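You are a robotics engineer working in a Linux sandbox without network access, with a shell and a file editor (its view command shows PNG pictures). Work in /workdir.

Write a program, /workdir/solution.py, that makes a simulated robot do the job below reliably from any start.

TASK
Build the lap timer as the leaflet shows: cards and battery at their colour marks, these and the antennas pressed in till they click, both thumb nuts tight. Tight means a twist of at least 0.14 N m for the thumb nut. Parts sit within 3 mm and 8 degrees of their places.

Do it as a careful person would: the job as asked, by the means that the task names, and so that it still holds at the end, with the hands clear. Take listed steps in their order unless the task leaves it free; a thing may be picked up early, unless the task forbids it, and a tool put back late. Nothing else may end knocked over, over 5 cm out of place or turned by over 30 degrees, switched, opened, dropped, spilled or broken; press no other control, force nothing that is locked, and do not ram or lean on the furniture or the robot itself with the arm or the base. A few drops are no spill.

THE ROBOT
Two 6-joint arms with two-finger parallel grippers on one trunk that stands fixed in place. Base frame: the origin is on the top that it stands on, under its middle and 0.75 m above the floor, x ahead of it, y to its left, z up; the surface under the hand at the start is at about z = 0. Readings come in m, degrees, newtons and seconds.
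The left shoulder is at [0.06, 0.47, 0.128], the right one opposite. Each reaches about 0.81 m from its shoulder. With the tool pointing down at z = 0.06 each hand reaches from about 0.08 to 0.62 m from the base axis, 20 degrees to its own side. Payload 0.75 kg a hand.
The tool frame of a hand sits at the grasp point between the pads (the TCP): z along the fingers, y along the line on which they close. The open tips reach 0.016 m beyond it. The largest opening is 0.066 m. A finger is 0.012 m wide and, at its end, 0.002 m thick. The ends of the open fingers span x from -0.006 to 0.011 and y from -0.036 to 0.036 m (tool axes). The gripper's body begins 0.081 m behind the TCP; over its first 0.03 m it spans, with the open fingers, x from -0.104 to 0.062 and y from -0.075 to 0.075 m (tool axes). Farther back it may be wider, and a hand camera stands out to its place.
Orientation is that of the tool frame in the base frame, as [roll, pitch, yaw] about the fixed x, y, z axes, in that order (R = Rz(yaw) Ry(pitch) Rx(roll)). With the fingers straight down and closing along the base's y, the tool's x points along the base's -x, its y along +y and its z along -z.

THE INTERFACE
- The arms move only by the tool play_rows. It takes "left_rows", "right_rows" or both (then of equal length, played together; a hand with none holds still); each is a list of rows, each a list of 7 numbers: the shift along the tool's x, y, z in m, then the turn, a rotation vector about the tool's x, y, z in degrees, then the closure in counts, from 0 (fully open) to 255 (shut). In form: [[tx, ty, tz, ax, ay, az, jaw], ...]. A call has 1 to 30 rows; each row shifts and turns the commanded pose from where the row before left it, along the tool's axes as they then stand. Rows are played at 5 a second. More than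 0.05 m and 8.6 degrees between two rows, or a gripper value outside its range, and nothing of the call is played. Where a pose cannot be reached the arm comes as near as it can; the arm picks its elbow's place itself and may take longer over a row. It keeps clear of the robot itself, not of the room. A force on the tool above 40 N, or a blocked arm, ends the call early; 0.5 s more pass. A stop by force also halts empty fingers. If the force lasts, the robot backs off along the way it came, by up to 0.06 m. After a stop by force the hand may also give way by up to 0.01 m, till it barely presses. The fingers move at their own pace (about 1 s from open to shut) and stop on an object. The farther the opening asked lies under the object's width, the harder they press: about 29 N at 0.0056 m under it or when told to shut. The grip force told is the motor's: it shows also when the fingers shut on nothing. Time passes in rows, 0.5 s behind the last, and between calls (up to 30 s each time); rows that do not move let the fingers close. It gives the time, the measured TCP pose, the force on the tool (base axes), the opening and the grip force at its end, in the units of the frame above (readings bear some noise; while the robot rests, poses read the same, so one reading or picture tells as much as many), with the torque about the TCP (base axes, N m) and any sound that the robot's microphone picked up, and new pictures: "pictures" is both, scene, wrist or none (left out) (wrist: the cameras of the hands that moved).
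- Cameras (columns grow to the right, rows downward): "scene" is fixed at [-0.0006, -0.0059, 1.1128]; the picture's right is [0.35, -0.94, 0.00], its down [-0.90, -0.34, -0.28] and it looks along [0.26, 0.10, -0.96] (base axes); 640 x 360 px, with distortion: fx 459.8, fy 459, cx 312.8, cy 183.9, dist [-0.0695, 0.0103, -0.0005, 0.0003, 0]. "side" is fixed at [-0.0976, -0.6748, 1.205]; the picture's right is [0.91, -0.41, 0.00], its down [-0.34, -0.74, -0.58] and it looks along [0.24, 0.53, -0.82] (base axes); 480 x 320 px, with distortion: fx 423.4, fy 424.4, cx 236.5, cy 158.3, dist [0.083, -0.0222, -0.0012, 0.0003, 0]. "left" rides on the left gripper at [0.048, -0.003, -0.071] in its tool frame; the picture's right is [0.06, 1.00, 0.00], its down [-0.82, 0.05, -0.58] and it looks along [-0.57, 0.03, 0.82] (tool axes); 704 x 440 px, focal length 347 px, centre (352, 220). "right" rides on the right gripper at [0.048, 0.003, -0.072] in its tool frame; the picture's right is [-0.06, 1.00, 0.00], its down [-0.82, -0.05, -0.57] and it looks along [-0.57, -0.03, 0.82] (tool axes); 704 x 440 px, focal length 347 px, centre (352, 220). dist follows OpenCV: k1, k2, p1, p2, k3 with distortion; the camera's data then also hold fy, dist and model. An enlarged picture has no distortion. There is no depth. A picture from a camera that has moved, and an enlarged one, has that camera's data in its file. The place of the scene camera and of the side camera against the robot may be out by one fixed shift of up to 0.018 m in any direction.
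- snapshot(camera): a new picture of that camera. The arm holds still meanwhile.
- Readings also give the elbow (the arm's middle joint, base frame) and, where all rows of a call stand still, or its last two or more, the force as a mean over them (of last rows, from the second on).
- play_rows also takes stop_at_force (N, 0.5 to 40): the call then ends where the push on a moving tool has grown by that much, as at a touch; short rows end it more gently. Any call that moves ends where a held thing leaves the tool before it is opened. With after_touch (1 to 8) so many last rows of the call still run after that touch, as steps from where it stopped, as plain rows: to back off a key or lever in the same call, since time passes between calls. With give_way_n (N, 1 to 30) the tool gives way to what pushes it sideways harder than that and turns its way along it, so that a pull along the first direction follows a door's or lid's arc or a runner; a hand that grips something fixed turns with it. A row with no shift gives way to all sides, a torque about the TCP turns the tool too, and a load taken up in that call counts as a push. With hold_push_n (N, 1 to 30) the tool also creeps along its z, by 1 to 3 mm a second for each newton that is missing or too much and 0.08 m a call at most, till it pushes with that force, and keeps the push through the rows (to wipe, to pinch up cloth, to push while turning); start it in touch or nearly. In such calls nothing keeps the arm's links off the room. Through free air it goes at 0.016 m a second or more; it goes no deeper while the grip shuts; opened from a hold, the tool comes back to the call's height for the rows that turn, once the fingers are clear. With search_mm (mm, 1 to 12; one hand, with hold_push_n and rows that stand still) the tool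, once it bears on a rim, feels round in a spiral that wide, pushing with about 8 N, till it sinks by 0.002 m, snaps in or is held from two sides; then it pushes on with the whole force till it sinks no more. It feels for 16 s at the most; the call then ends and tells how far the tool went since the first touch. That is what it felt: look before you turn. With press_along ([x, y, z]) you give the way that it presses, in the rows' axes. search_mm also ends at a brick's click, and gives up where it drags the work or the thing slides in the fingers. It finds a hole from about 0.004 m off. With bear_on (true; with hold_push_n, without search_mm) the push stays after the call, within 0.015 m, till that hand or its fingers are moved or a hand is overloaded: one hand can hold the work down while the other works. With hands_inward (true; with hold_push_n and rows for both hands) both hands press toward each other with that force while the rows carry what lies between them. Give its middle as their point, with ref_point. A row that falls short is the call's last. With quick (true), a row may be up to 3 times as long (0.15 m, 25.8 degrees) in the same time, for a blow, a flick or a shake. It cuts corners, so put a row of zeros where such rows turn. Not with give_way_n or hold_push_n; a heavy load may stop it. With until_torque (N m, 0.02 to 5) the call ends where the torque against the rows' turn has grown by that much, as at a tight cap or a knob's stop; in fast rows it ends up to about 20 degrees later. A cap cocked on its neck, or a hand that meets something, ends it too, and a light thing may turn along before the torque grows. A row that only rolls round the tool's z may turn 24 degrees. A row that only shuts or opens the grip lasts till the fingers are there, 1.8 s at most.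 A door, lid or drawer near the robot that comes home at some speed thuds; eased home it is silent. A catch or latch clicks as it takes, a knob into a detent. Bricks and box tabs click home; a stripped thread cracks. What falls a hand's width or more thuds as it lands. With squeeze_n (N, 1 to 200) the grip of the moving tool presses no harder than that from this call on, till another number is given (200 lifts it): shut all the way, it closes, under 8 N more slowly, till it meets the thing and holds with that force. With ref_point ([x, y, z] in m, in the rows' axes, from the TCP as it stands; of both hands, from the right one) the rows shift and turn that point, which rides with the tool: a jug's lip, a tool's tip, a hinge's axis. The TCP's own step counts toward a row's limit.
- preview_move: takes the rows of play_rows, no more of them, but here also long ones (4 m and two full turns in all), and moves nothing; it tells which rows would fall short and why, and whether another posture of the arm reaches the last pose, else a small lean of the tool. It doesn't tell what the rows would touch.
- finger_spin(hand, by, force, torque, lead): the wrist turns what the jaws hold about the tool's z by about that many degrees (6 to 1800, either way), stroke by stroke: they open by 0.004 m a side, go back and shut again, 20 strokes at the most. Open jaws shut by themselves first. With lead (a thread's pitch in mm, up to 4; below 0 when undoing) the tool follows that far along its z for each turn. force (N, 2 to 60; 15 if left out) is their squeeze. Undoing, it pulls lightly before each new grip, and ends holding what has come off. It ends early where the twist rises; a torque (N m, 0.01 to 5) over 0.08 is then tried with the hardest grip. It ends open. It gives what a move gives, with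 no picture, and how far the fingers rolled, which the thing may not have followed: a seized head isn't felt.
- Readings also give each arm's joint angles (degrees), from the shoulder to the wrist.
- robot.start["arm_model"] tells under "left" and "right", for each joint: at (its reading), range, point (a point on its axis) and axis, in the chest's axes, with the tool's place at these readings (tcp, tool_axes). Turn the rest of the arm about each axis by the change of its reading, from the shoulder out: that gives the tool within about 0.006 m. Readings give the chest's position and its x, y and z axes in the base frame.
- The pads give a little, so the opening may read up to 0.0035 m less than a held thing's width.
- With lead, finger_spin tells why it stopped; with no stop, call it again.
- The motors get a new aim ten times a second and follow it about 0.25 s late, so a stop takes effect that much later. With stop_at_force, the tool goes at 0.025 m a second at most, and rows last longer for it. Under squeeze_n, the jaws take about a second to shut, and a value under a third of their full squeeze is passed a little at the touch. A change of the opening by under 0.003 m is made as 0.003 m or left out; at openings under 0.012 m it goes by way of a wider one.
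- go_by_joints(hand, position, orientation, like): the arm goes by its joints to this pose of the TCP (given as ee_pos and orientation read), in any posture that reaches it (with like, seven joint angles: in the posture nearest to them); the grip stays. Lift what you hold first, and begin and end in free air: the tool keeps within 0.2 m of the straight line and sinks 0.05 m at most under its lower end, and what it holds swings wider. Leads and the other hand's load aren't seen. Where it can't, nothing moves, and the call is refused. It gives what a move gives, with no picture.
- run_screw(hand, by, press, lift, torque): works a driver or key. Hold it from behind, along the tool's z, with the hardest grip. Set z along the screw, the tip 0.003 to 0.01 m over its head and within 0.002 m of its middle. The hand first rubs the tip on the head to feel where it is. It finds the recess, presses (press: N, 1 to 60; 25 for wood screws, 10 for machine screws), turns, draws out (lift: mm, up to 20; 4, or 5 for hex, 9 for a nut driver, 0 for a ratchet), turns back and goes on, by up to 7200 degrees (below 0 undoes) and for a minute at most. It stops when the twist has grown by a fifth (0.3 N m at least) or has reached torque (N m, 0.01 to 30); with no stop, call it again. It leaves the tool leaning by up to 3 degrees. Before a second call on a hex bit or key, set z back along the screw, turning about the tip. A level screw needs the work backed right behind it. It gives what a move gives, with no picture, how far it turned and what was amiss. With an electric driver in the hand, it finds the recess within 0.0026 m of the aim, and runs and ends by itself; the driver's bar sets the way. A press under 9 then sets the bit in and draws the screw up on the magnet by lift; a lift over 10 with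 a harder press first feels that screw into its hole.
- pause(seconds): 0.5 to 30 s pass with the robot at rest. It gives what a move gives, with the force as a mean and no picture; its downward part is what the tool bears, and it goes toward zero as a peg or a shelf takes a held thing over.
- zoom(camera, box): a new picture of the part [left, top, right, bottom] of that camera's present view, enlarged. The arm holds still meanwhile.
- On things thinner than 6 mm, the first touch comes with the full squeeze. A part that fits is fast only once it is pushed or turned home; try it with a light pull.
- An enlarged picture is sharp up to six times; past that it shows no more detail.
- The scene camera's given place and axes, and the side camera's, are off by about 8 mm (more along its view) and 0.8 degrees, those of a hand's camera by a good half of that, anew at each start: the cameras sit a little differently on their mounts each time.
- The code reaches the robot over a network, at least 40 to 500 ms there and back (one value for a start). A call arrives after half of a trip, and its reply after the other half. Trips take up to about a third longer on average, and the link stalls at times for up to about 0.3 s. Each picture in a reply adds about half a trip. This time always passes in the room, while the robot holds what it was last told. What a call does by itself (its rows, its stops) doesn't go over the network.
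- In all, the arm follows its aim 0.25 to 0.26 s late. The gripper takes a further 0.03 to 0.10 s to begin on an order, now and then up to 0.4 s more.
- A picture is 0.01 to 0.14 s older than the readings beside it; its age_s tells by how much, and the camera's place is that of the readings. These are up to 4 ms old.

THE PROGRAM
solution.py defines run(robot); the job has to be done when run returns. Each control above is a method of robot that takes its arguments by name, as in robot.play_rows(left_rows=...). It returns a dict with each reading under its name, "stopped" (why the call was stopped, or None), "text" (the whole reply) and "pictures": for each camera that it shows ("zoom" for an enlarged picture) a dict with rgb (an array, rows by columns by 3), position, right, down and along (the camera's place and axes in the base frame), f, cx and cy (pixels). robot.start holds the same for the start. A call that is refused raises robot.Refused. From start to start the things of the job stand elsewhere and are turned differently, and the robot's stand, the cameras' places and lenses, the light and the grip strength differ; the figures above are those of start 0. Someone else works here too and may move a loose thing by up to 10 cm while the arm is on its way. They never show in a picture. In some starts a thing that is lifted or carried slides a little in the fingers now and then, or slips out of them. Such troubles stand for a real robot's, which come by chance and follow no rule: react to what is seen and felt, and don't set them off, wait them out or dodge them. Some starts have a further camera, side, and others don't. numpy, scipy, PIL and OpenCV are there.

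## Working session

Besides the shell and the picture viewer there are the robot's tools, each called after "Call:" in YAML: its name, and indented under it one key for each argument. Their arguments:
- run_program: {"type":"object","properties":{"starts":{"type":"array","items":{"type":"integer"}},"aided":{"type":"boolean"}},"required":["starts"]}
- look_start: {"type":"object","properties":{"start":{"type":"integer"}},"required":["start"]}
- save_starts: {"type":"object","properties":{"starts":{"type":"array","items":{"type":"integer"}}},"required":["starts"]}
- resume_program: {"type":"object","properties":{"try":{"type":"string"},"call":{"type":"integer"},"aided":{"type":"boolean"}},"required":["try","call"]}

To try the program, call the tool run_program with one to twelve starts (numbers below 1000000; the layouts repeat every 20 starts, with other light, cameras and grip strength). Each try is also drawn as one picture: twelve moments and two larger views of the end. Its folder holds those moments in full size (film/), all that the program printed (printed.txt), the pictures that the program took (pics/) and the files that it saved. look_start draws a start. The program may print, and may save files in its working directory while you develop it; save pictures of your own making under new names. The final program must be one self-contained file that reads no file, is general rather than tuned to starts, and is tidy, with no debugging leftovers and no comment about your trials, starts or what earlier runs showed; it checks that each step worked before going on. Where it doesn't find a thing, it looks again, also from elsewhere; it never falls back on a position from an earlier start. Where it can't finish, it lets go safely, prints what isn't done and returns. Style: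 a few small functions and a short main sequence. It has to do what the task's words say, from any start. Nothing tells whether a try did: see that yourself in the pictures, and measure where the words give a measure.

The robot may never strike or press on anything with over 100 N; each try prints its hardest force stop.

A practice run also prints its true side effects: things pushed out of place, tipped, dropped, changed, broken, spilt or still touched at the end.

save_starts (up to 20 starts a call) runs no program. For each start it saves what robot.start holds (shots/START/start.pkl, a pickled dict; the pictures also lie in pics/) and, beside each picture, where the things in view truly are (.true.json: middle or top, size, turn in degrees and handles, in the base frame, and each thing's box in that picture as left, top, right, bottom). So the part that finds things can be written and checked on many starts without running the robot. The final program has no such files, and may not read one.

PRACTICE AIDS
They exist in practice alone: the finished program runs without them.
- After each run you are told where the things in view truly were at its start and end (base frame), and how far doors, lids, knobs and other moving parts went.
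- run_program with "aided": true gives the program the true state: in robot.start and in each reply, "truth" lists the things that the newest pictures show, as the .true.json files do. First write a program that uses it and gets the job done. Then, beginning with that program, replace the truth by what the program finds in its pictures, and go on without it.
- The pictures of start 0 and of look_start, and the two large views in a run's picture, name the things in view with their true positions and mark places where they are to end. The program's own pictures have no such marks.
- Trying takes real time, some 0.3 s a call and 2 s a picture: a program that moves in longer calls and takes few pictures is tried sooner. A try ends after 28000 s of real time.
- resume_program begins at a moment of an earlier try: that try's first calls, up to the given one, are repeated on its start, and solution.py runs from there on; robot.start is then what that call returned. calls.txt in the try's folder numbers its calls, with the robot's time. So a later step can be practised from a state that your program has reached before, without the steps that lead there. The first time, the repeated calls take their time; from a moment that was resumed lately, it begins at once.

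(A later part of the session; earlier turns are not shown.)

```bash
cd /workdir && cat src/5_robot.py src/6_planning.py
```

```text
# ---------------------------------------------------------------- what is known of the robot and the work

class Belief:
    """Kalman filter for the errors of arms and cameras, the base's place and the place of the part in work."""

    ARM = np.r_[[2 * DEG] * 6, [2 * MM] * 3, [0.25 * DEG] * 3, [0.5 * MM] * 3, [8 * MM] * 3, [DEG] * 3]
    SLICES = {"left": slice(0, 21), "right": slice(21, 42), "scene": slice(42, 48), "base": slice(48, 51),
              "part": slice(51, 57)}
    PAD_PLAY = np.array([1, 0, 1, 0, 1, 0])

    def __init__(self):
        self.state = np.zeros(57)
        self.doubt = np.diag(np.r_[self.ARM, self.ARM, [12 * MM] * 3, [0.7 * DEG] * 3, np.zeros(9)] ** 2)
        self.follow(np.eye(4), spread(1, 1))

    def of(self, name):
        return self.state[self.SLICES[name]]

    def base(self):
        return shift(*self.of("base")[:2]) @ turn("z", self.of("base")[2])

    def held(self):
        """The part's pose in the axes of the hand that carries it, or else in the room."""
        return self.before @ from_vec(self.of("part")) @ self.after

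    def part(self):
        return self.carrier.pose() @ self.held() if self.carrier else self.held()

    def loosen(self, name, doubt):
        self.doubt[self.SLICES[name], self.SLICES[name]] += doubt

    def restart(self, name, state, doubt):
        where = self.SLICES[name]
        self.state[where], self.doubt[where], self.doubt[:, where] = state, 0, 0
        self.loosen(name, doubt)

    def follow(self, T, doubt):
        """Takes up a loose part; its errors are reckoned along the room's axes."""
        self.carrier, self.before, self.after = None, shift(*T[:3, 3]), frame(T[:3, :3])
        self.restart("part", 0, doubt)

    def hand_to(self, arm, grip):
        """The pads have shut on the part: they centre it and leave it free only in their own plane."""
        before, after = shift(*PAD), inv(grip.tool @ shift(*PAD))
        pose, J, _ = self.predict(lambda: inv(arm.pose() @ before) @ self.part() @ inv(after))
        change = np.eye(len(self.state))
        change[self.SLICES["part"]] = J * self.PAD_PLAY[:, None]
        self.state[self.SLICES["part"]], self.doubt = to_vec(pose) * self.PAD_PLAY, change @ self.doubt @ change.T
        self.carrier, self.before, self.after = arm, before, after
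        self.loosen("part", spread([0.4, 0.15, 0.4], [0.3, 1, 0.3]))

    def predict(self, function):
        """A pose that depends on the state, its Jacobian and its covariance."""
        kept = self.state

        def at(state):
            self.state = state
            return function()

        J = jacobian(at, kept)
        return at(kept), J, J @ self.doubt @ J.T

    def learn(self, view, shape, function, name=None, jump=None, play=0):
        """Fits a shape whose pose before the camera the function predicts, and tells whether it was seen.

        Where the picture speaks for it, the named part of the state may have jumped, with that covariance."""
        guess, J, doubt = self.predict(function)
        doubt = 1.001 * doubt + view.noise(shape, guess) + play
        fit = view.best_fit(shape, guess, doubt)
        step = to_vec(inv(guess) @ fit.pose)
        surprised = step @ np.linalg.solve(doubt, step) > 20
        if name and (surprised or fit.share < 0.75):
            wider = doubt + J[:, self.SLICES[name]] @ jump @ J[:, self.SLICES[name]].T
            other = view.best_fit(shape, guess, wider)
            if other.good and other.hits > (0.95 if surprised else 1.25) * fit.hits:
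                self.loosen(name, jump)
                fit, doubt = other, wider
        if fit.good:
            gain = self.doubt @ J.T @ inv(doubt)
            self.state = self.state + gain @ to_vec(inv(guess) @ fit.pose)
            self.doubt = self.doubt - gain @ (doubt - fit.doubt) @ gain.T
        return fit.good

    def touch(self, height):
        """The part has been felt to bear at this height; what the cameras got wrong in depth is put right."""
        pose, J, _ = self.predict(self.part)
        row = pose[2, :3] @ J[:3]
        self.state = self.state + self.doubt @ row / (row @ self.doubt @ row + (0.5 * MM) ** 2) * (height - pose[2, 3])


# ---------------------------------------------------------------- arms

FRICTION = np.array([0.3, 0.57, 0.53, 0.17, 0.2, 0.35]) * DEG
SAG = np.array([0, 2.1, 2.0, 3.0, 2.4, 0]) * DEG
STIFFNESS = np.array([80, 250, 235, 43, 68, 10.0])
PARKED = np.array([0, -42, 113, 0, 109, 0]) * DEG


class Arm:
    """One arm. Poses are true ones; q holds the joints as read, aim the joints as commanded."""

    def __init__(self, cell, name):
        self.cell, self.name, self.mirror = cell, name, -1 if name == "left" else 1
        self.shoulder = shift(0.06, -self.mirror * 0.47, 0.128)
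        self.read(cell.robot.start)
        self.mount = inv(self.told_pose(self.q)) @ View(cell.robot.start["pictures"][name]).told_pose
        self.aim, self.jaw = self.q, 0

    def read(self, reply):
        axes = Rotation.from_euler("xyz", reply[self.name + "_orientation"], degrees=True).as_matrix()
        q = joints_for(self.mirror, inv(self.shoulder) @ frame(axes, reply[self.name + "_ee_pos"]))
        rounded = np.delete(reply[self.name + "_joint angles"], 2) * DEG
        self.q = q if abs(q - rounded).max() < DEG else rounded
        self.opening = reply[self.name + "_gripper_width"]

    def told_pose(self, q):
        return self.shoulder @ links(self.mirror, q)[2]

    def pose(self, q=None):
        error = self.cell.belief.of(self.name)
        tool = links(self.mirror, (self.q if q is None else q) + error[:6])[2]
        return self.shoulder @ from_vec(error[6:12]) @ tool @ shift(*error[12:15])

    def solve(self, T):
        error = self.cell.belief.of(self.name)
        return joints_for(self.mirror, inv(self.shoulder @ from_vec(error[6:12])) @ T @ shift(*-error[12:15])) - error[:6]

    def eye(self):
        """The camera's pose in the tool's axes."""
        return self.mount @ from_vec(self.cell.belief.of(self.name)[15:])

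    def camera(self):
        return self.pose() @ self.eye()

    def balls(self, q, opening):
        wrist = links(self.mirror, q)[1]
        forearm = np.array([(-x, 0, 0, 40 * MM) for x in np.linspace(0.06, FOREARM, 5)])
        forearm = carry(self.shoulder @ wrist, forearm)
        return np.concatenate([carry(self.pose(q), hand_balls(opening)), forearm], -2)

    def backed(self, q, distance, way=UP):
        """The joints with the tool moved that way, or else with the arm leant back."""
        T = self.pose(q)
        straight = self.solve(shift(*way * distance) @ T)
        if in_range(straight) and abs(straight - q).max() < 1:
            return straight
        return q - np.eye(6)[1] * distance / max(norm((T - self.shoulder)[:2, 3]), 0.3)

    def levers(self, q, point=(0, 0, 0)):
        """How fast a point of the tool rises with each joint."""
        heights = (self.pose(q + 1e-5 * np.eye(7, 6)) @ np.r_[point, 1])[:, 2]
        return (heights[:6] - heights[6]) / 1e-5

    def aim_for(self, goal, way):
        """The aim at which joints that come this way, dragged by friction and weight, rest at the goal."""
        return goal + FRICTION * np.clip(way / (0.3 * DEG), -1, 1) + SAG * self.levers(goal)

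    def go(self, aim):
        if not np.isfinite(aim).all():
            raise Failed("a pose is out of reach")
        self.aim, T = aim, self.told_pose(aim)
        reply = self.cell.call("go_by_joints", hand=self.name, position=T[:3, 3].tolist(),
                               orientation=Rotation.from_matrix(T[:3, :3]).as_euler("xyz", degrees=True).tolist(),
                               like=np.insert(aim / DEG, 2, 0).tolist())
        if reply["stopped"]:
            raise Failed(reply["stopped"])

    def move(self, goal):
        self.go(self.aim_for(goal, goal - self.q))

    def relax(self):
        self.move(self.q)

    def play(self, rows, **options):
        return self.cell.call("play_rows", **{self.name + "_rows": [[*row, self.jaw] for row in rows]}, **options)

    def ease_to(self, aim, count=5):
        """Shifts the aim evenly and waits a moment."""
        if not np.isfinite(aim).all():
            raise Failed("a pose is out of reach")
        poses, self.aim = self.told_pose(np.linspace(self.aim, aim, count + 1)), aim
        rows = [(to_vec(inv(a) @ b) / [1, 1, 1, DEG, DEG, DEG]).tolist() for a, b in zip(poses, poses[1:])]
        reply = self.play(rows + [[0] * 6] * 2)
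        if reply["stopped"]:
            raise Failed(reply["stopped"])

    def grip(self, opening):
        self.jaw = int(np.clip(255 * (1 - opening / OPEN), 0, 255))
        self.play([[0] * 6])


class Approach:
    """Brings the tool to one spot time after time with each joint from the same side, and learns what is amiss."""

    def __init__(self, arm, away):
        self.arm, self.trim, self.landings = arm, np.zeros(6), 0
        self.idle = abs(away) < 0.35 * DEG
        self.side = np.where(self.idle | (away < 0), -1, 1)
        self.away = np.where(self.idle, 0, self.side * np.maximum(abs(away), 0.8 * DEG))

    def aim(self, T):
        return self.arm.aim_for(self.arm.solve(T), -self.side) + self.trim

    def land(self, T):
        arm, start = self.arm, self.arm.solve(T) + self.away
        if norm((arm.pose() - arm.pose(start))[:3, 3]) > 6 * MM:
            arm.move(start)
        arm.move(start + self.idle * self.side * 0.7 * DEG)
        arm.go(np.where(self.idle, self.aim(T), arm.aim))
        arm.go(self.aim(T))

    def settle(self, T, tolerance, tries=4):
        """Lands till the tool is within the tolerance, which is looser in height; returns the miss."""
        for _ in range(tries):
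            self.land(T)
            self.landings += 1
            self.trim += (self.arm.solve(T) - self.arm.q).clip(-DEG / 2, DEG / 2) / min(self.landings + 0.2, 2)
            miss = norm((self.arm.pose() - T)[:3, 3] * [1, 1, 0.6])
            if miss < tolerance:
                break
        return miss

    def press(self, T, point, force):
        """Loads the soft joints so that a point of the tool pushes straight down and nothing pushes sideways."""
        self.arm.ease_to(self.aim(T) - force * self.arm.levers(self.arm.q, point) / STIFFNESS)
# ---------------------------------------------------------------- planning

FIXTURES = [(np.eye(4), (-50, -50, 0), (50, 50, 1000)),
            *((shift(0.06, y), (-65, -65, 0), (65, 65, 160)) for y in (0.47, -0.47)),
            *((shift(y=y), (-900, -200, 0), (900, 200, 150)) for y in (0.82, -0.82))]


class Room:
    """Boxes that the arms and their loads keep clear of."""

    def __init__(self, cell, without):
        base = cell.belief.base()
        boxes = FIXTURES + cell.furniture + [(base, (-128, -56, 0), (128, 56, BOARD_TOP))]
        if not cell.cover.placed:
            boxes += [(base @ shift(x * MM, -18 * MM), (-5, -5, 0), (5, 5, STUD_TOP)) for x in STUDS]
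        boxes += [(pose, part.low / MM, part.high / MM) for part, pose in cell.known(without)]
        self.boxes = [(inv(T @ shift(*np.add(low, high) * MM / 2)), np.subtract(high, low) * MM / 2)
                      for T, low, high in boxes]

    def gaps(self, balls):
        """The least gap from each set of balls to the table and to each box, box by box."""
        centres, radii = balls[..., :3], balls[..., 3]
        beyond = (abs(apply(back, centres)) - half for back, half in self.boxes)
        return np.array([(centres[..., 2] - radii).min(-1),
                         *((norm(b.clip(0), axis=-1) + b.max(-1).clip(max=0) - radii).min(-1) for b in beyond)])


def strain(q):
    """The cost of postures: it rises near the joints' limits and is infinite beyond them."""
    margin = np.minimum(q - JOINT_LOW, JOINT_HIGH - q)
    return np.where(in_range(q), (ramp(margin, 12 * DEG, 0) ** 2).sum(-1), np.inf)


def tucked(q):
    return np.r_[q[0], PARKED[1:5], q[5]]


def route(cell, arm, goal):
    """The way to the goal, as postures, that is short and keeps well clear."""
    room, start, belief = Room(cell, cell.work if cell.belief.carrier else None), arm.q, cell.belief
    other = cell.other(arm)

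    def cost(stops):
        q = np.vstack([np.linspace(a, b, 2 + int(abs(b - a).max() / (3 * DEG))) for a, b in zip([start] + stops, stops)])
        balls = arm.balls(q, arm.opening)
        if belief.carrier is arm:
            balls = np.concatenate([balls, carry(arm.pose(q) @ belief.held(), cell.work.balls)], -2)
        gap = np.minimum(room.gaps(balls).min(0), gap_between(balls, other.balls(other.q, other.opening)))
        if gap.min() < min(gap[0], gap[-1], 5 * MM) - 3 * MM:
            return np.inf
        steps = norm(np.diff(balls[..., :3], axis=0), axis=-1).max(1)
        return 0.03 * len(stops) + steps @ (1 + 30 * ramp(gap[1:], 30 * MM, 0) ** 2)

    def at_level(q, level):
        return [arm.backed(q, level - arm.pose(q)[2, 3])] if level > arm.pose(q)[2, 3] + 10 * MM else []

    ways = [at_level(start, level) + middle + at_level(goal, level) + [goal] for level in (0, 0.09, 0.13, 0.18)
            for middle in ([], [tucked(start), tucked(goal)], [tucked(start)], [tucked(goal)])]
    costs = [cost(stops) for stops in ways]
    if np.isinf(min(costs)):
        raise Failed("there is no clear way for the arm")
    return ways[np.argmin(costs)]


def viewpoints(cell, arm, point, distance, count):
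    """Postures, as unlike each other as may be, in which the hand's camera looks down at a point."""
    round_ = turn("z", np.arange(12) * np.pi / 6)
    slants = (round_[:, None] @ turn("y", np.array([0, 15, 30, 45]) * DEG)).reshape(-1, 1, 4, 4)
    cameras = shift(*point) @ slants @ round_ @ DOWN @ shift(z=-distance)
    q = arm.solve(cameras.reshape(-1, 4, 4) @ inv(arm.eye()))
    q = q[(strain(q) < 0.5) & (abs(q[:, 3]) < 60 * DEG)]
    q = q[Room(cell, None).gaps(arm.balls(q, OPEN)).min(0) > 45 * MM]
    chosen = list(q[np.argsort(arm.pose(q)[:, 2, 2] + (arm.pose(q) @ arm.eye())[:, 2, 2])[:1]])
    while 0 < len(chosen) < count:
        chosen.append(q[norm((q[:, None] - chosen) * [1, 1, 1, 1, 1, 0.4], axis=2).min(1).argmax()])
    return chosen


class Planner:
    """Chooses hand and grip for a part, and what to do with it once it is held."""

    DETOUR = 3
    MEETINGS = np.array([frame(axes, (x, 0, 0.2)) for x in (0.22, 0.3)
                         for axes in Rotation.random(1500, random_state=0).as_matrix()])

    def __init__(self, cell, part):
        self.cell, self.part, self.room = cell, part, Room(cell, part)
        seats = cell.belief.base() @ part.seat @ part.spins
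        self.seating = {(arm, grip): self.effort(arm, grip, seats, part.rim + part.hover + 5 * MM)
                        for arm in cell.arms for grip in part.grips}

    def effort(self, arm, grip, poses, lift=25 * MM):
        """How awkward it is to hold the part at each pose and to lift it straight up from there."""
        T = poses @ grip.tool
        q = arm.solve(np.array([T, shift(z=lift) @ T]))
        cost = (strain(q).mean(0) + (np.arccos(-T[:, 2, 2].clip(-1, 1)) / (45 * DEG)) ** 2 + ramp(T[:, 2, 0], 0, -1)
                + (norm((T - arm.shoulder)[:, :2, 3], axis=1) / 0.7) ** 2 + grip.cost)
        cost[abs(T[:, 2, 1]) > 0.4] = np.inf
        able = np.isfinite(cost)
        if able.any():
            gaps = self.room.gaps(arm.balls(q[:, able], grip.opening)).min(1)
            cost[able] += np.where(gaps.min(0) > 0, 2 * (ramp(gaps, 10 * MM, 0) ** 2).sum(0), np.inf)
        return cost

    def first_hold(self):
        """The arm, the grip and the part's pose, turned to suit that grip."""
        poses = self.part.pose @ self.part.spins
        efforts = {hold: self.effort(*hold, poses) for hold in self.seating}
        costs = {hold: effort.min() + self.seating[hold].min() for hold, effort in efforts.items()}
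        for hold in sorted(efforts, key=lambda hold: efforts[hold].min()):
            if efforts[hold].min() + self.DETOUR < min(costs.values()):
                costs[hold] = efforts[hold].min() + self.onward(*hold)[0]
        best = min(costs, key=costs.get)
        if np.isinf(costs[best]):
            raise Failed(f"no hand can take the {self.part.name} to its place")
        return *best, poses[efforts[best].argmin()]

    def onward(self, arm, grip):
        """The cheapest next step with the part held so: its cost, its action and that action's arguments."""
        seating = self.seating[arm, grip]
        options = [(seating.min(), insert, (arm, self.part.spins[seating.argmin()]))]
        if seating.min() > self.DETOUR:
            options += self.handovers(arm, grip) if self.part.clicks else self.stopovers(arm, grip)
        return min(options, key=lambda option: option[0])

    def handovers(self, giver, grip):
        taker, options = self.cell.other(giver), []
        for new in sorted(self.part.grips, key=lambda new: self.seating[taker, new].min())[:16]:
            T = inv(grip.tool) @ self.part.spins @ new.tool
            gaps = np.min([gap_between(carry(T @ shift(z=-back), hand_balls(width)), hand_balls(grip.opening))
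                           for width, back in ((new.width, 0), (new.opening, 0), (new.opening, 15 * MM))], 0)
            cost = self.DETOUR + self.seating[taker, new].min() + 3 * ramp(gaps.max(), 10 * MM, 0) ** 2
            if gaps.max() > 2 * MM:
                options.append((cost, hand_over, (giver, new, self.part.spins[gaps.argmax()])))
        return options

    def meeting(self, giver, held, tool):
        """The giver's posture for a handover; held is the part in its hand, tool the taker's in the part's axes."""
        taker = self.cell.other(giver)
        a, b = giver.solve(self.MEETINGS @ inv(held)), taker.solve(self.MEETINGS @ tool)
        cost = strain(a) + strain(b) + strain(taker.solve(self.MEETINGS @ tool @ shift(z=-60 * MM)))
        cost += np.nan_to_num(a[:, 3] ** 2 + b[:, 3] ** 2 + 0.1 * (a[:, 5] ** 2 + b[:, 5] ** 2))
        for k in np.argsort(cost)[:40]:
            if np.isfinite(cost[k]) and self.room.gaps(np.vstack([giver.balls(a[k], OPEN),
                                                                  taker.balls(b[k], OPEN)])).min() > 30 * MM:
                return a[k]
        raise Failed("the hands have no place to meet")

    def spots(self):
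        """Free places on the table where the part can stand."""
        grid = np.array([shift(x, y, -self.part.low[2]) for x in np.arange(0.04, 0.5, 0.02)
                         for y in np.arange(-0.3, 0.31, 0.02)])
        poses = (grid[:, None] @ turn("z", np.arange(24) * np.pi / 12)).reshape(-1, 4, 4)
        return poses[self.room.gaps(carry(poses, self.part.balls[self.part.balls[:, 2] == self.part.low[2]]))[1:].min(0)
                     > 15 * MM]

    def from_spots(self):
        holds = sorted(self.seating, key=lambda hold: self.seating[hold].min())[:4]
        return np.min([self.effort(*hold, self.spots) + self.seating[hold].min() for hold in holds], 0)

    def stopovers(self, arm, grip):
        best = np.argsort(self.from_spots)[:400]
        costs = self.DETOUR + self.effort(arm, grip, self.spots[best]) + self.from_spots[best]
        return [(costs.min(), set_down, (arm, self.spots[best[costs.argmin()]]))] if len(best) else []
```

```bash
cd /workdir && cat src/7_cell.py src/8_finding.py src/9_actions.py src/A_main.py
```

```text
# ---------------------------------------------------------------- the workplace

BASE_CREEP = np.diag([MM, MM, 0.5 * DEG]) ** 2
SLIDE = spread([0.6, 0.05, 0.6], [0.1, 1.5, 0.1])


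class Cell:
    """The robot, the parts and all that is known of them."""

    def __init__(self, robot):
        self.robot, self.belief, self.heard = robot, Belief(), ""
        self.arms = [Arm(self, "left"), Arm(self, "right")]
        self.base = Thing("base", BASE, [resting(0)], 1, ("blue", 14, CARD_SLOTS["blue"], 0.8, BOARD_TOP))
        self.leaflet = Thing("leaflet", LEAFLET, [resting(0, "x", 61)], 1, ("tan", 20, -114, 129, 0))
        self.cover = cover()
        self.parts = [*map(card, CARD_SLOTS), battery(), self.cover, *map(nut, range(2)), *map(antenna, range(4))]
        self.furniture, self.work, self.grip = [], None, None

    def call(self, control, **arguments):
        try:
            reply = getattr(self.robot, control)(**arguments)
        except self.robot.Refused as refusal:
            raise Failed(str(refusal))
        if "left_ee_pos" in reply:
            for arm in self.arms:
                arm.read(reply)
        self.heard += reply.get("heard", "")
        return reply

    def other(self, arm):
        return self.arms[arm is self.arms[0]]

    def place_of(self, part):
        if part is self.work and self.belief.carrier:
            return self.belief.part()
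        return self.belief.base() @ part.seat if part.placed else part.pose

    def known(self, without):
        places = ((part, self.place_of(part)) for part in (self.leaflet, *self.parts) if part is not without)
        return [(part, pose) for part, pose in places if pose is not None]

    def floor_at(self, x, y):
        along, across, _ = apply(inv(self.belief.base()), [x, y, 0]) / MM
        if self.base.pose is None or abs(along) > 128 or abs(across) > 56:
            return 0
        return (PLATE_TOP + COVER_HEIGHT * (self.cover.placed and abs(across + 18) < 29)) * MM

    def travel(self, arm, goal):
        if not np.isfinite(goal).all():
            raise Failed("a pose is out of reach")
        for stop in route(self, arm, goal):
            for q in np.linspace(arm.q, stop, 2 + int(abs((stop - arm.q) * [1, 1, 1, 1, 1, 0.4]).max()))[1:]:
                arm.move(q)

    def park(self, arm):
        if abs(arm.q - PARKED)[:5].max() > 5 * DEG:
            self.travel(arm, PARKED)

    def look(self, arm):
        return View(arm.play([[0] * 6], pictures="wrist")["pictures"][arm.name])

    def screen(self, view, camera, without):
        """Tells a view what may hide things from it."""
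        things = [(arm.pose() @ shift(y=side * arm.opening / 2), FINGERS[side]) for arm in self.arms for side in (1, -1)]
        things += [(pose, part.shape) for part, pose in self.known(without)]
        view.screen([(inv(camera) @ pose, shape) for pose, shape in things])

    def see_base(self, arm, view):
        """Updates the base's place, by its own marks and by the cover once that is on."""
        def before_camera(seat=np.eye(4)):
            return lambda: inv(arm.camera()) @ self.belief.base() @ seat

        self.belief.loosen("base", BASE_CREEP)
        seen = False
        if self.cover.placed:
            self.screen(view, arm.camera(), self.cover)
            seen = self.belief.learn(view, COVER, before_camera(self.cover.seat), "base", 36 * BASE_CREEP,
                                     spread(0.7, 0.3))
        self.screen(view, arm.camera(), None)
        if not self.belief.learn(view, BASE, before_camera(), "base", (9 if seen else 36) * BASE_CREEP) and not seen:
            raise Failed("the base is not where it was")

    def see_work(self, arm, view):
        """Updates the place of the part in work, be it in a hand or lying about."""
        self.screen(view, arm.camera(), self.work)
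        jump = 50 * SLIDE if self.belief.carrier else spread([8, 8, 3], [4, 4, 10])
        if not self.belief.learn(view, self.work.shape, lambda: inv(arm.camera()) @ self.belief.part(), "part", jump):
            raise Failed(f"the {self.work.name} is not where it was")
# ---------------------------------------------------------------- finding things

def levelled(rgb):
    """A picture with its brightness bent so that the table has a middle tone."""
    value, table = rgb.max(2) / 255, likeness(rgb / 255, "table") > 0.5
    power = np.clip(np.log(0.62) / np.log(0.99 * np.median(value[table])), 0.7, 1.8) if table.mean() > 0.03 else 1
    return np.float32(rgb * np.maximum(value, 0.02)[..., None] ** (power - 1))


def overview(cell):
    """The scene camera's picture, enlarged piece by piece and put together."""
    height, width = cell.robot.start["pictures"]["scene"]["rgb"].shape[:2]
    boxes = [[i * width // 3, j * height // 3, (i + 1) * width // 3, (j + 1) * height // 3]
             for i in range(3) for j in range(3)]
    tiles = [cell.call("zoom", camera="scene", box=box)["pictures"]["zoom"] for box in boxes]
    middle = tiles[4]
    whole = dict(middle, rgb=np.zeros((3 * height, 3 * width, 3), np.float32), cx=middle["cx"] + width,
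                 cy=middle["cy"] + height)
    for tile in tiles:
        scale = whole["f"] / tile["f"]
        x, y = (whole[c] - 0.5 - scale * (tile[c] - 0.5) for c in ("cx", "cy"))
        cv2.warpAffine(levelled(tile["rgb"]), np.array([[scale, 0, x], [0, scale, y]]), (3 * width, 3 * height),
                       whole["rgb"], borderMode=cv2.BORDER_TRANSPARENT)
    return View(whole)


def rests_along(thing, eye, ray, floor):
    """The poses, sorted by how it rests, that a thing may have if its spot of colour lies on a ray."""
    step = np.clip(12 * MM / norm(thing.high - thing.low), 3 * DEG, 15 * DEG)
    for rest in thing.rests:
        upright = rest[2, 2] > 0.99
        poses = shift(z=floor) @ turn("z", np.arange(0, 2 * np.pi / len(thing.spins) ** upright, step)) @ rest
        spots = (poses @ np.r_[thing.spot, 1])[:, :3]
        poses[:, :3, 3] += eye + ray * (spots[:, 2:] - eye[2]) / ray[2] - spots
        yield poses


def find(cell, view, camera, thing):
    """A thing's pose before the camera, from the spots of its colour that no known thing explains; or None."""
    def merit(T):
        score, most = view.match(thing.shape, T)
        return score[0] - 0.2 * most

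    def refined(T):
        axes = np.kron(np.eye(2), (camera @ T)[:3, :3])
        return view.best_fit(thing.shape, T, axes.T @ spread([6, 6, 2], [1, 1, 6]) @ axes).pose

    eye, guesses = camera[:3, 3], []
    cell.screen(view, camera, thing)
    for ray, angle in view.spots(thing.colour, thing.spot_size / eye[2]):
        way = camera[:3, :3] @ ray
        distance = (apply(thing.rests[0], thing.spot) - eye)[2] / min(way[2], -1e-3)
        x, y, _ = eye + way * distance
        if (-0.1 < x < 0.85 and abs(y) < 0.62 and 0.55 < angle * distance / thing.spot_size < 1.9
                and not view.hidden(ray[None] * (distance + 5 * MM))[0]):
            floor = cell.floor_at(x, y) if isinstance(thing, Part) else 0
            guesses += [max(inv(camera) @ poses, key=merit) for poses in rests_along(thing, eye, way, floor)]
    global DBG
    DBG = sorted(map(refined, sorted(guesses, key=merit)[-5:]), key=merit)[::-1]
    return DBG[0] if DBG else None


def survey(cell):
    raise NotImplementedError


def calibrate(cell):
    """Learns the errors of both arms and their cameras from the fingers and from views of the base."""
    for arm in cell.arms:
        cell.belief.learn(cell.look(arm), finger_edges(arm.opening), lambda: inv(arm.eye()))
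        for q in viewpoints(cell, arm, apply(cell.belief.base(), [0, 0, BOARD_TOP * MM]), 0.21, 5):
            cell.travel(arm, q)
            cell.see_base(arm, cell.look(arm))
        cell.park(arm)
# ---------------------------------------------------------------- actions

SEARCH = np.array([(0, 0), (0, 0), (0, 1), (0, -1), (1, 0), (-1, 0), (1, 1), (-1, -1), (1, -1), (-1, 1)]) * 1.8 * MM


def way_out(T):
    """Up and back from a tool pose, in the plane of the pads."""
    way = UP - T[:3, 2]
    return unit(way - T[:3, 1] * (way @ T[:3, 1]))


def holds(arm, grip):
    return -4 * MM < arm.opening - grip.width < 1.5 * MM


def close_in(cell, arm, grip, way):
    """Brings the open hand round the part in work, looking as it goes, and shuts it."""
    def backed(distance):
        return arm.backed(arm.solve(cell.belief.part() @ grip.tool), distance, way)

    arm.grip(grip.opening)
    cell.travel(arm, backed(55 * MM))
    planned = cell.belief.part()
    cell.see_work(arm, cell.look(arm))
    if norm((cell.belief.part() - planned)[:3, 3]) > 25 * MM:
        raise Failed(f"the {cell.work.name} has moved")
    approach = Approach(arm, backed(26 * MM) - backed(0))
    approach.settle(arm.pose(backed(26 * MM)), 2 * MM, 2)
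    cell.see_work(arm, cell.look(arm))
    if approach.settle(cell.belief.part() @ grip.tool, 1.2 * MM, 3) > 3.5 * MM:
        raise Failed(f"the hand did not get round the {cell.work.name}")
    arm.grip(0)
    if not holds(arm, grip):
        arm.grip(grip.opening)
        arm.move(backed(30 * MM))
        raise Failed(f"the fingers missed the {cell.work.name}")
    cell.belief.hand_to(arm, grip)
    cell.grip = grip


def let_go(cell, arm, way):
    arm.relax()
    arm.grip(cell.grip.opening)
    arm.move(arm.backed(arm.q, 35 * MM, way))


def take(cell, arm, grip, pose):
    cell.park(cell.other(arm))
    cell.belief.follow(pose, spread([5, 5, 0.5], [1, 1, 5]))
    close_in(cell, arm, grip, way_out(pose @ grip.tool))
    cell.work.pose = None
    arm.move(arm.backed(arm.q, 20 * MM))
    arm.move(arm.backed(arm.q, 35 * MM))


def hand_over(cell, giver, grip, spin):
    belief, taker, old = cell.belief, cell.other(giver), cell.grip
    cell.travel(giver, Planner(cell, cell.work).meeting(giver, belief.held(), spin @ grip.tool))
    giver.relax()
    belief.loosen("part", SLIDE)
    cell.see_work(giver, cell.look(giver))
    belief.after = belief.after @ spin
    close_in(cell, taker, grip, -(belief.part() @ grip.tool)[:3, 2])
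    taker.relax()
    giver.grip(old.opening)
    giver.move(giver.backed(giver.q, 60 * MM, -giver.pose()[:3, 2]))
    belief.loosen("part", 4 * SLIDE)
    cell.park(giver)


def release(cell, arm):
    """Lets go of the part where it stands, draws back, and returns the pose in which it is then seen."""
    cell.belief.follow(cell.belief.part(), spread([1.5, 1.5, 3], 2))
    let_go(cell, arm, way_out(arm.pose()))
    cell.see_work(arm, cell.look(arm))
    return cell.belief.part()


def set_down(cell, arm, spot):
    cell.travel(arm, arm.backed(arm.solve(spot @ inv(cell.belief.held())), 25 * MM))
    cell.belief.loosen("part", SLIDE)
    cell.see_work(arm, cell.look(arm))
    arm.move(arm.solve(shift(z=-2 * MM) @ spot @ inv(cell.belief.held())))
    release(cell, arm)
    cell.work.pose = spot


def insert(cell, arm, spin):
    """Lowers the held part on its place, feels for the way in, and presses it home."""
    belief, part = cell.belief, cell.work

    def tool(height, x=0, y=0):
        return belief.base() @ shift(x, y, height) @ part.seat @ spin @ inv(belief.held())

    def height():
        return belief.part()[2, 3] - part.seat[2, 3]

    def look():
        view = cell.look(arm)
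        cell.see_base(arm, view)
        belief.loosen("part", SLIDE)
        cell.see_work(arm, view)

    cell.park(cell.other(arm))
    cell.travel(arm, arm.backed(arm.solve(tool(part.rim + part.hover)), 15 * MM))
    look()
    approach = Approach(arm, arm.backed(arm.solve(tool(part.rim)), part.hover + 2 * MM) - arm.solve(tool(part.rim)))
    for x, y in SEARCH:
        approach.settle(tool(part.rim + 5 * MM, x, y), 0.7 * MM, 3)
        look()
        goal, foot, cell.heard = tool(part.rim - 2 * MM, x, y), belief.held()[:3, 3], ""
        approach.land(goal)
        approach.press(goal, foot, 8 if part.clicks else 4)
        if height() > part.rim - 1.8 * MM:
            belief.touch(part.seat[2, 3] + part.rim)
        elif not part.clicks:
            arm.move(arm.solve(shift(z=-part.rim) @ arm.pose()))
            break
        elif any(approach.press(goal, foot, force) or "snap" in cell.heard for force in range(12, 37, 4)):
            break
        arm.relax()
    else:
        raise Failed(f"the {part.name} does not go in")
    miss = to_vec(inv(belief.base() @ part.seat @ spin) @ release(cell, arm))
    if norm(miss[:2]) > 4 * MM or miss[2] > 8 * MM:
        raise Failed(f"the {part.name} is not in its place")
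    part.placed = True
# ---------------------------------------------------------------- the job

def advance(cell, part):
    """Takes the next step that brings a part nearer to its place."""
    planner, carrier = Planner(cell, part), cell.belief.carrier
    if not carrier:
        return take(cell, *planner.first_hold())
    cost, action, arguments = planner.onward(carrier, cell.grip)
    if np.isinf(cost):
        raise Failed(f"the {part.name} cannot be brought to its place")
    action(cell, *arguments)


def fit(cell, part):
    cell.work = part
    while not part.placed:
        advance(cell, part)


def run(robot):
    cell = Cell(robot)
    for arm in cell.arms:
        arm.move(tucked(arm.q))
        arm.move(PARKED)
    survey(cell)
    calibrate(cell)
    for part in cell.parts:
        fit(cell, part)
```

```bash
cd /workdir && cat offline.py t2.py dbg.py solution.py; sed -n 1,200p xcell.py | head -150; ls runs
```

```text
from core import *
import pickle,json,glob,time
np.set_printoptions(precision=2,suppress=True,linewidth=170)
class Fake:
    Refused=RuntimeError
    def __init__(s,k): s.start=pickle.load(open(f'/workdir/shots/{k}/start.pkl','rb'))
def things(k):
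    th={}
    for f in glob.glob(f'/workdir/shots/{k}/pics/*.true.json'):
        for t in json.load(open(f))['things']: th[(t['name'],tuple(t['centre']))]=t
    return list(th.values())
class Tiles:
    Refused=RuntimeError
    def __init__(s,d,k):
        s.start=pickle.load(open(f'/workdir/shots/{k}/start.pkl','rb')); s.files=sorted(glob.glob(d+'/pics/*zoom*.png'))
    def zoom(s,**kw):
        f=s.files.pop(0); return dict(pictures=dict(zoom=dict(json.load(open(f[:-4]+'.json')),rgb=cv2.imread(f)[:,:,::-1].copy())))
def mosaic(k):
    d=glob.glob(f'/workdir/runs/01[56]_start{100+k}')[0]
    w,tr=pickle.load(open(d+'/mosaic.pk','rb'))
    return overview(Cell(Tiles(d,k))),list({(t['name'],tuple(np.round(t['centre'],2))):t for t in tr}.values())
def parked(k):
    cell=Cell(Fake(k))
    for a in cell.arms: a.q=PARKED
    return cell
from offline import *
import core
from dbg import show
import sys
R={}
for k in map(int,sys.argv[1:]):
    v,tr=mosaic(k); cell=parked(k); cam=v.told_pose; out=[]; items=[]; t0=time.time()
    for th in [cell.leaflet,cell.base,*cell.parts]:
        T=find(cell,v,cam,th); F=core.DBG
        if T is None: out.append(f'{th.name}:NONE'); continue
        th.pose=cam@T
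        if th is cell.base: cell.belief.restart('base',[*th.pose[:2,3],np.arctan2(th.pose[1,0],th.pose[0,0])],0); off=th.pose[:2,3]-[t for t in tr if t['name']=='timer base'][0]['centre'][:2]
        c=apply(th.pose,(th.low+th.high)/2); nm=th.name.split()[-1] if 'card' in th.name else th.name.rstrip(' 1234')
        d=min([norm(c[:2]-t['centre'][:2]-(0 if th is cell.leaflet else off)) for t in tr if nm in t['name'] and 'holder' not in t['name']]+[9])
        others=[f for f in F if norm(f[:3,3]-T[:3,3])>.02 or abs(f[:3,2]@T[:3,2])<.8 or (nm=='battery' and f[:3,2]@T[:3,2]<.8)]
        def m(T): a,b=v.match(th.shape,T); return f"{a[0]-.2*b:.0f}/{a[0]/max(b,1):.2f}"
        out.append(f"{th.name[:2]}{'' if th.pose[2,2]>.9 else '_'}{'!%.0fmm'%(d*1000) if d>(.04 if th is cell.leaflet else .007) else ''} {m(T)}"+(f"[{m(others[0])}]" if others and th.name not in('antenna 1','antenna 2','antenna 3','thumb nut 1') else ''))
        items.append((th.shape,T))
    print(k,f'{time.time()-t0:.0f}s','|'.join(out),flush=True); v.blockers=[]; cv2.imwrite(f'v/f{k}.jpg',show(v,items))
import cv2, numpy as np, pickle, glob, json
from core import *
from xlib import load_run, thing
from tile import tile
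np.set_printoptions(precision=3,suppress=True,linewidth=170)
def show(v,items,s=1,crop=None,gamma=1):
    im=cv2.resize((v.image[:,:,::-1]**gamma*255).astype(np.uint8),None,fx=s,fy=s,interpolation=cv2.INTER_CUBIC); U=[]
    for shape,T in items:
        X,n,c=v.samples(shape,T)
        if not len(X): continue
        uv=v.pixels(T,X); off,w=v.edges(uv,n,c,2); U.append(uv)
        for u,g in zip(uv,(abs(off)<1.3)&(w>.3)):
            cv2.circle(im,tuple(((u+.5)*s*16-8).astype(int)),14,(255,0,255) if g else (255,255,0),-1,cv2.LINE_AA,4)
    if crop and U:
        U=np.vstack(U); c=((U.min(0)+U.max(0))/2*s); im=cv2.getRectSubPix(im,crop,tuple(map(float,c)))
    return im
def rpose(e,h): return frame(Rotation.from_euler('xyz',e[h+'_orientation'],degrees=True).as_matrix(),e[h+'_ee_pos'])
def mmdeg(T): return (to_vec(T)/np.r_[[MM]*3,[DEG]*3]).round(1)
import sys; sys.path.insert(0,'/workdir')
from core import *
import pickle,os
def run(robot):
    cell=Cell(robot)
    for arm in cell.arms:
        arm.move(tucked(arm.q)); arm.move(PARKED)
    w=overview(cell)
    r=robot.snapshot(camera='scene')
    k=os.getcwd().split('start')[-1]
    pickle.dump((w,r['truth']+robot.start['truth']),open(f'mosaic.pk','wb'))
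    cv2.imwrite('mosaic.jpg',w['rgb'][:,:,::-1])
"""experiment cell"""
from dbg import *
import os,time
class XCell:
    def __init__(s,robot):
        s.robot=robot; s.calibration=Calibration(); s.n=0; s.f=open('log.pk','wb'); s.txt=open('log.txt','w',buffering=1); s.last=robot.start; s.truth={}
        s.arms=[Arm(s,'left'),Arm(s,'right')]; s.left,s.right=s.arms; s.note('start',{},robot.start); s.k=0
        b=thing(robot.start,'timer base')[0]; c=s.calibration
        c.state[48:]=[*b['centre'][:2],b['yaw']*DEG]; c.doubt[48:,48:]=np.diag([MM,MM,.5*DEG])**2
        for a in s.arms: c.learn(View(robot.start['pictures'][a.name]),finger_edges(a.opening),lambda:inv(a.eye()),spread(.1,.05))
    def say(s,*a): print(*a,file=s.txt)
    def note(s,name,kw,r):
        d={k:v for k,v in r.items() if k!='pictures'}; d['pictures']={c:{k:v for k,v in p.items() if k!='rgb'} for c,p in r.get('pictures',{}).items()}
        d.update(call=name,kw=kw,n=s.n,state=s.calibration.state.copy()); pickle.dump(d,s.f); s.f.flush(); s.n+=1
    def call(s,name,**kw):
        r=getattr(s.robot,name)(**kw); s.note(name,kw,r)
        if 'left_ee_pos' in r:
            s.last=r
            for a in s.arms: a.read(r)
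        ex=[l for l in r['text'].split('\n') if not l.startswith(('time','left','right','chest')) and 'age_s' not in l]
        if r['stopped'] or ex: s.say('   ',s.n-1,name,ex)
        return r
    def brief(s,a,tag,T=None):
        P=a.pose(); s.say(s.n-1,f"t{s.last['time']:.1f}",tag,'pos',(P[:3,3]/MM).round(1),*([] if T is None else ['err',((P[:3,3]-T[:3,3])/MM).round(1),(Rotation.from_matrix(P[:3,:3]@T[:3,:3].T).as_rotvec()/DEG).round(1)]),'F',s.last[a.name+'_contact_force'],'w',a.opening,s.last[a.name+'_grip_force'])
    def view(s,a,others=()):
        v=View(a.play([[0]*6+[a.jaw]],pictures='wrist')['pictures'][a.name]); v.cam=a.pose()@a.eye()
        v.blockers=[(inv(a.eye())@shift(y=k*a.opening/2),b) for k in(1,-1) for b in FINGERS[k]]+[(inv(v.cam)@T,p) for T,sh in others for p in sh if isinstance(p,Solid)]
        return v
    def save(s,v,items,tag):
        cv2.imwrite(f'd{s.k:03d}_{tag}.jpg',show(v,items,1.5)); s.k+=1
    def base(s,a,v=None,tag='base'):
        v=v or s.view(a); c=s.calibration; fn=lambda:inv(a.pose()@a.eye())@c.base(); g=fn()
        f=c.learn(v,BASE,fn,spread(.3,.1)); s.say('  base',f.hits,round(f.share,2),mmdeg(inv(g)@f.pose)); s.save(v,[(BASE,f.pose)],tag); v.cam=a.pose()@a.eye(); return v
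    def see(s,a,v,shape,T,doubt,tag):
        g=inv(v.cam)@T; f=v.best_fit(shape,g,doubt); s.say('  see',tag,f.hits,round(f.share,2),mmdeg(inv(g)@f.pose),'sd',(np.sqrt(np.diag(f.doubt))/np.r_[[MM]*3,[DEG]*3]).round(2)); s.save(v,[(shape,f.pose)],tag)
        return v.cam@f.pose
    def settle(s,a,T,tol=1*MM,n=5,tag='settle',**kw):
        for i in range(n):
            a.glide(T,**kw); s.brief(a,tag,T); e=(a.pose()-T)[:3,3]
            if norm(e*[1,1,.5])<tol: break
    def calibrate(s,a,B=None):
        B=s.calibration.base(); c=apply(B,[0,-.01,.017]); d=c-a.shoulder[:3,3]; hd=np.arctan2(d[1],d[0])
        for roll,tilt,side,dist in((0,35,0,.17),(70,20,15,.1),(-70,25,-15,.1),(140,30,0,.08),(0,10,0,.1)):
            T=shift(*c)@turn('z',hd)@turn('x',side*DEG)@turn('y',-tilt*DEG)@turn('z',roll*DEG)@DOWN@shift(z=-dist)
            q=a.solve(T)
            if not in_range(q): s.say('skip',roll,q/DEG); continue
            a.swing(q); s.brief(a,'cal',T); s.base(a)
    def held(s,a,sh,G,H,tag,v=None,wide=1):
        H=shift(*PAD)@from_vec(to_vec(shift(*-PAD)@H@G@shift(*PAD))*[1,0,1,0,1,0])@inv(G@shift(*PAD))
        J=jacobian(lambda d:shift(*PAD)@from_vec(d)@shift(*-PAD)@H,np.zeros(6))
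        H=inv(a.pose())@s.see(a,v or s.view(a),sh,a.pose()@H,J@spread(np.array([1.5*wide,.2,1.5*wide]),np.array([.3,2*wide,.3]))@J.T,tag)
        s.say('  H',mmdeg(shift(*-PAD)@H@G@shift(*PAD))); return H
    def pick(s,a,sh,T,G,w,tag,doubt=spread(2,1),others=(),lift=.05):
        a.grip(w); a.swing(a.solve(shift(z=.03)@T@G@shift(z=-.05))); a.glide(T@G@shift(z=-.04))
        T=s.see(a,s.view(a,others),sh,T,doubt,tag)
        s.settle(a,T@G@shift(z=-.024),n=2)
        T=s.see(a,s.view(a,others),sh,T,doubt/4,tag)
        s.settle(a,T@G,n=3); a.grip(0); s.brief(a,'shut',T@G); H=inv(a.pose())@T
        a.glide(shift(z=lift)@a.pose()); s.brief(a,'lifted')
        return s.held(a,sh,G,H,tag+'_held')
    def press(s,a,T,depth,force,tag):
        way=a.told_pose(a.aim)[:3,:3].T@(a.told_pose(a.q)@inv(a.pose()))[:3,:3]@-UP; n=int(depth/.004)
        r=a.play([[*way*depth/n,0,0,0,a.jaw]]*n,stop_at_force=force); s.brief(a,tag,T)
        a.aim=a.q if r['stopped'] else joints_for(a.mirror,links(a.mirror,a.aim)[2]@shift(*way*depth))
        return r
    def insert(s,a,sh,G,H,place,offs,tag,others=(),force=25,hover=.010,model=None):
        seat=lambda:s.calibration.base()@place
        a.swing(a.solve(shift(z=.08)@seat()@inv(H))); a.glide(shift(z=hover+.015)@seat()@inv(H))
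        v=s.view(a,[(a.pose()@H,sh),*others]); s.base(a,v); v.blockers=v.blockers[:4]; H=s.held(a,sh,G,H,tag+'_held',v)
        for off in offs:
            T=s.calibration.base()@shift(off[0]*MM,off[1]*MM)@place@inv(H); s.say('OFFSET',off)
            s.settle(a,shift(z=hover)@T,tol=.6*MM)
            r=s.press(a,T,.05,force,'pressed')
            if 'snap' in r.get('heard','') or (a.pose()-T)[2,3]<.002: break
            a.glide(shift(z=hover+.004)@T); s.brief(a,'back',T); H=s.held(a,sh,G,H,tag+'_held')
        return H
    def leave(s,a,w):
        T=a.pose(); a.grip(w); s.brief(a,'open',T); a.glide(T@shift(z=-.04)); s.brief(a,'away'); a.glide(shift(z=.04)@a.pose())
def grasp(point,closing,approach):
    y,z=np.array(closing,float),np.array(approach,float); return frame(np.c_[np.cross(y,z),y,z],np.array(point)*MM)@shift(*-PAD)
def tilted(G,deg): return G@shift(*PAD)@turn('y',deg*DEG)@shift(*-PAD)
DOWN=turn('y',np.pi)
def readlog(d):
    d=glob.glob(f'/workdir/runs/{d}*')[0]; f=open(d+'/log.pk','rb'); L=[]
    while True:
        try: L.append(pickle.load(f))
        except EOFError: return L
def gbj(c,a,aim):
    a.aim=aim; T=a.told_pose(aim)
    return c.call("go_by_joints", hand=a.name, position=T[:3, 3].tolist(),orientation=Rotation.from_matrix(T[:3, :3]).as_euler("xyz", degrees=True).tolist(),like=np.insert(aim / DEG, 2, 0).tolist())
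def downway(a):
    return unit(to_vec(inv(a.told_pose(a.q))@a.told_pose(a.solve(shift(z=-.002)@a.pose())))[:3])
def push(a,n,rows=8,**kw): return a.play([[0]*6+[a.jaw]]*rows,hold_push_n=n,press_along=downway(a).tolist(),**kw)
def relax(c,a): return gbj(c,a,a.q+np.array([0,-.3,-.1,0,0,0])*DEG)
class Site:
    """pecking over one hole"""
    def __init__(s,c,a,sh,G,H,place,rim,tag,others=()):
        s.__dict__.update(locals()); s.lag=None
        a.swing(a.solve(shift(z=.07)@s.seat()@inv(H))); a.swing(a.solve(shift(z=rim+.018)@s.seat()@inv(H))); s.look()
    def seat(s): return s.c.calibration.base()@s.place
    def look(s):
        c,a=s.c,s.a; k=c.calibration; k.doubt[48:,48:]+=np.diag([1*MM,1*MM,.5*DEG])**2
        v=c.view(a,[(a.pose()@s.H,s.sh),*s.others]); c.base(a,v); v.blockers=v.blockers[:4]; s.H=c.held(a,s.sh,s.G,s.H,s.tag+'_held',v)
    def where(s):
        P=inv(s.c.calibration.base())@s.a.pose()@s.H; return (P[:3,3]-s.place[:3,3])/MM
    def peck(s,off,z,h=.012):
        c,a=s.c,s.a; T=c.calibration.base()@shift(off[0]*MM,off[1]*MM,z)@s.place@inv(s.H); goal=a.solve(T); up=a.solve(shift(z=h)@T)-goal
        if s.lag is None: s.lag=np.where(-up>0,a.lag[1],a.lag[0])*(abs(up)>.1*DEG); s.lag[0]=.35*DEG; s.lag[1]=-.7*DEG
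        aim=goal+s.lag
        if a.pose()[2,3]<T[2,3]+h/2: gbj(c,a,a.q+up*1.3+np.array([0,-.3,-.1,0,0,0])*DEG)
        for q in(aim+up+np.array([-1.2,0,0,0,0,0])*DEG,aim+up,aim): gbj(c,a,q)
        J=jacobian(lambda d:shift(*a.pose(goal+np.r_[d,0,0,0])[:3,3]),np.zeros(3))[:3]; e=(T-a.pose())[:3,3]
        free=z>s.rim+.002
        s.lag=s.lag+np.r_[np.linalg.solve(J,e*([.8,.8,.8] if free else [.5,.5,0])),0,0,0]
    def scan(s,offs,n=4,every=7):
        c,a=s.c,s.a
        for i in range(3): s.peck(offs[0],s.rim+.005); c.say('air',s.where().round(1))
        for i,off in enumerate(offs):
            s.peck(off,s.rim-.0005); p=s.where(); r=push(a,n); c.say('SCAN',s.tag,off,p.round(1),'->',s.where().round(1),'Fz',r[a.name+'_contact_force'][2],r.get('heard',''))
            if 'snap' in r.get('heard',''): return True
            if i%every==every-1: gbj(c,a,a.solve(shift(z=.018)@a.pose())); s.look()
    def finish(s,off=(0,0),ns=(4,8,12,16,20,24,28)):
        c,a=s.c,s.a
        for i in range(2): s.peck(off,s.rim+.005); c.say('air',s.where().round(1))
        s.peck(off,s.rim-.0005); c.say('touch',s.where().round(1))
        for n in ns:
            r=push(a,n); c.say('PUSH',s.tag,n,s.where().round(1),'F',r[a.name+'_contact_force'],r.get('heard',''))
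            if 'snap' in r.get('heard',''): break
        relax(c,a); c.say('relaxed',s.where().round(1),c.last[a.name+'_contact_force'])
        s.look(); c.say('looked',s.where().round(1))
def follow(a,aims,**kw):
    P=[a.told_pose(q) for q in [a.aim,*aims]]
    rows=[[*(to_vec(inv(A)@B)/np.r_[1,1,1,DEG,DEG,DEG]),a.jaw] for A,B in zip(P,P[1:])]
    a.aim=aims[-1]; return a.play(rows,**kw)
K0=np.array([43,265,227,10.4,37,10.4])
def lean(a,point,f,K=K0):
    J=jacobian(lambda q:shift(*apply(a.pose(q),point)),a.q)[:3]
    return J.T@f/K
002_start18
003_start0
004_start0
005_start0
005_start3
006_start18
007_start0
008_start0
009_start0
010_start0
010_start20
010_start40
011_start0
011_start20
012_start0
012_start20
012_start40
012_start60
013_start0
013_start20
014_start3
015_start100
015_start101
015_start102
015_start103
015_start104
015_start105
015_start106
015_start107
015_start108
015_start109
016_start110
016_start111
016_start112
016_start113
016_start114
016_start115
016_start116
016_start117
016_start118
016_start119
```

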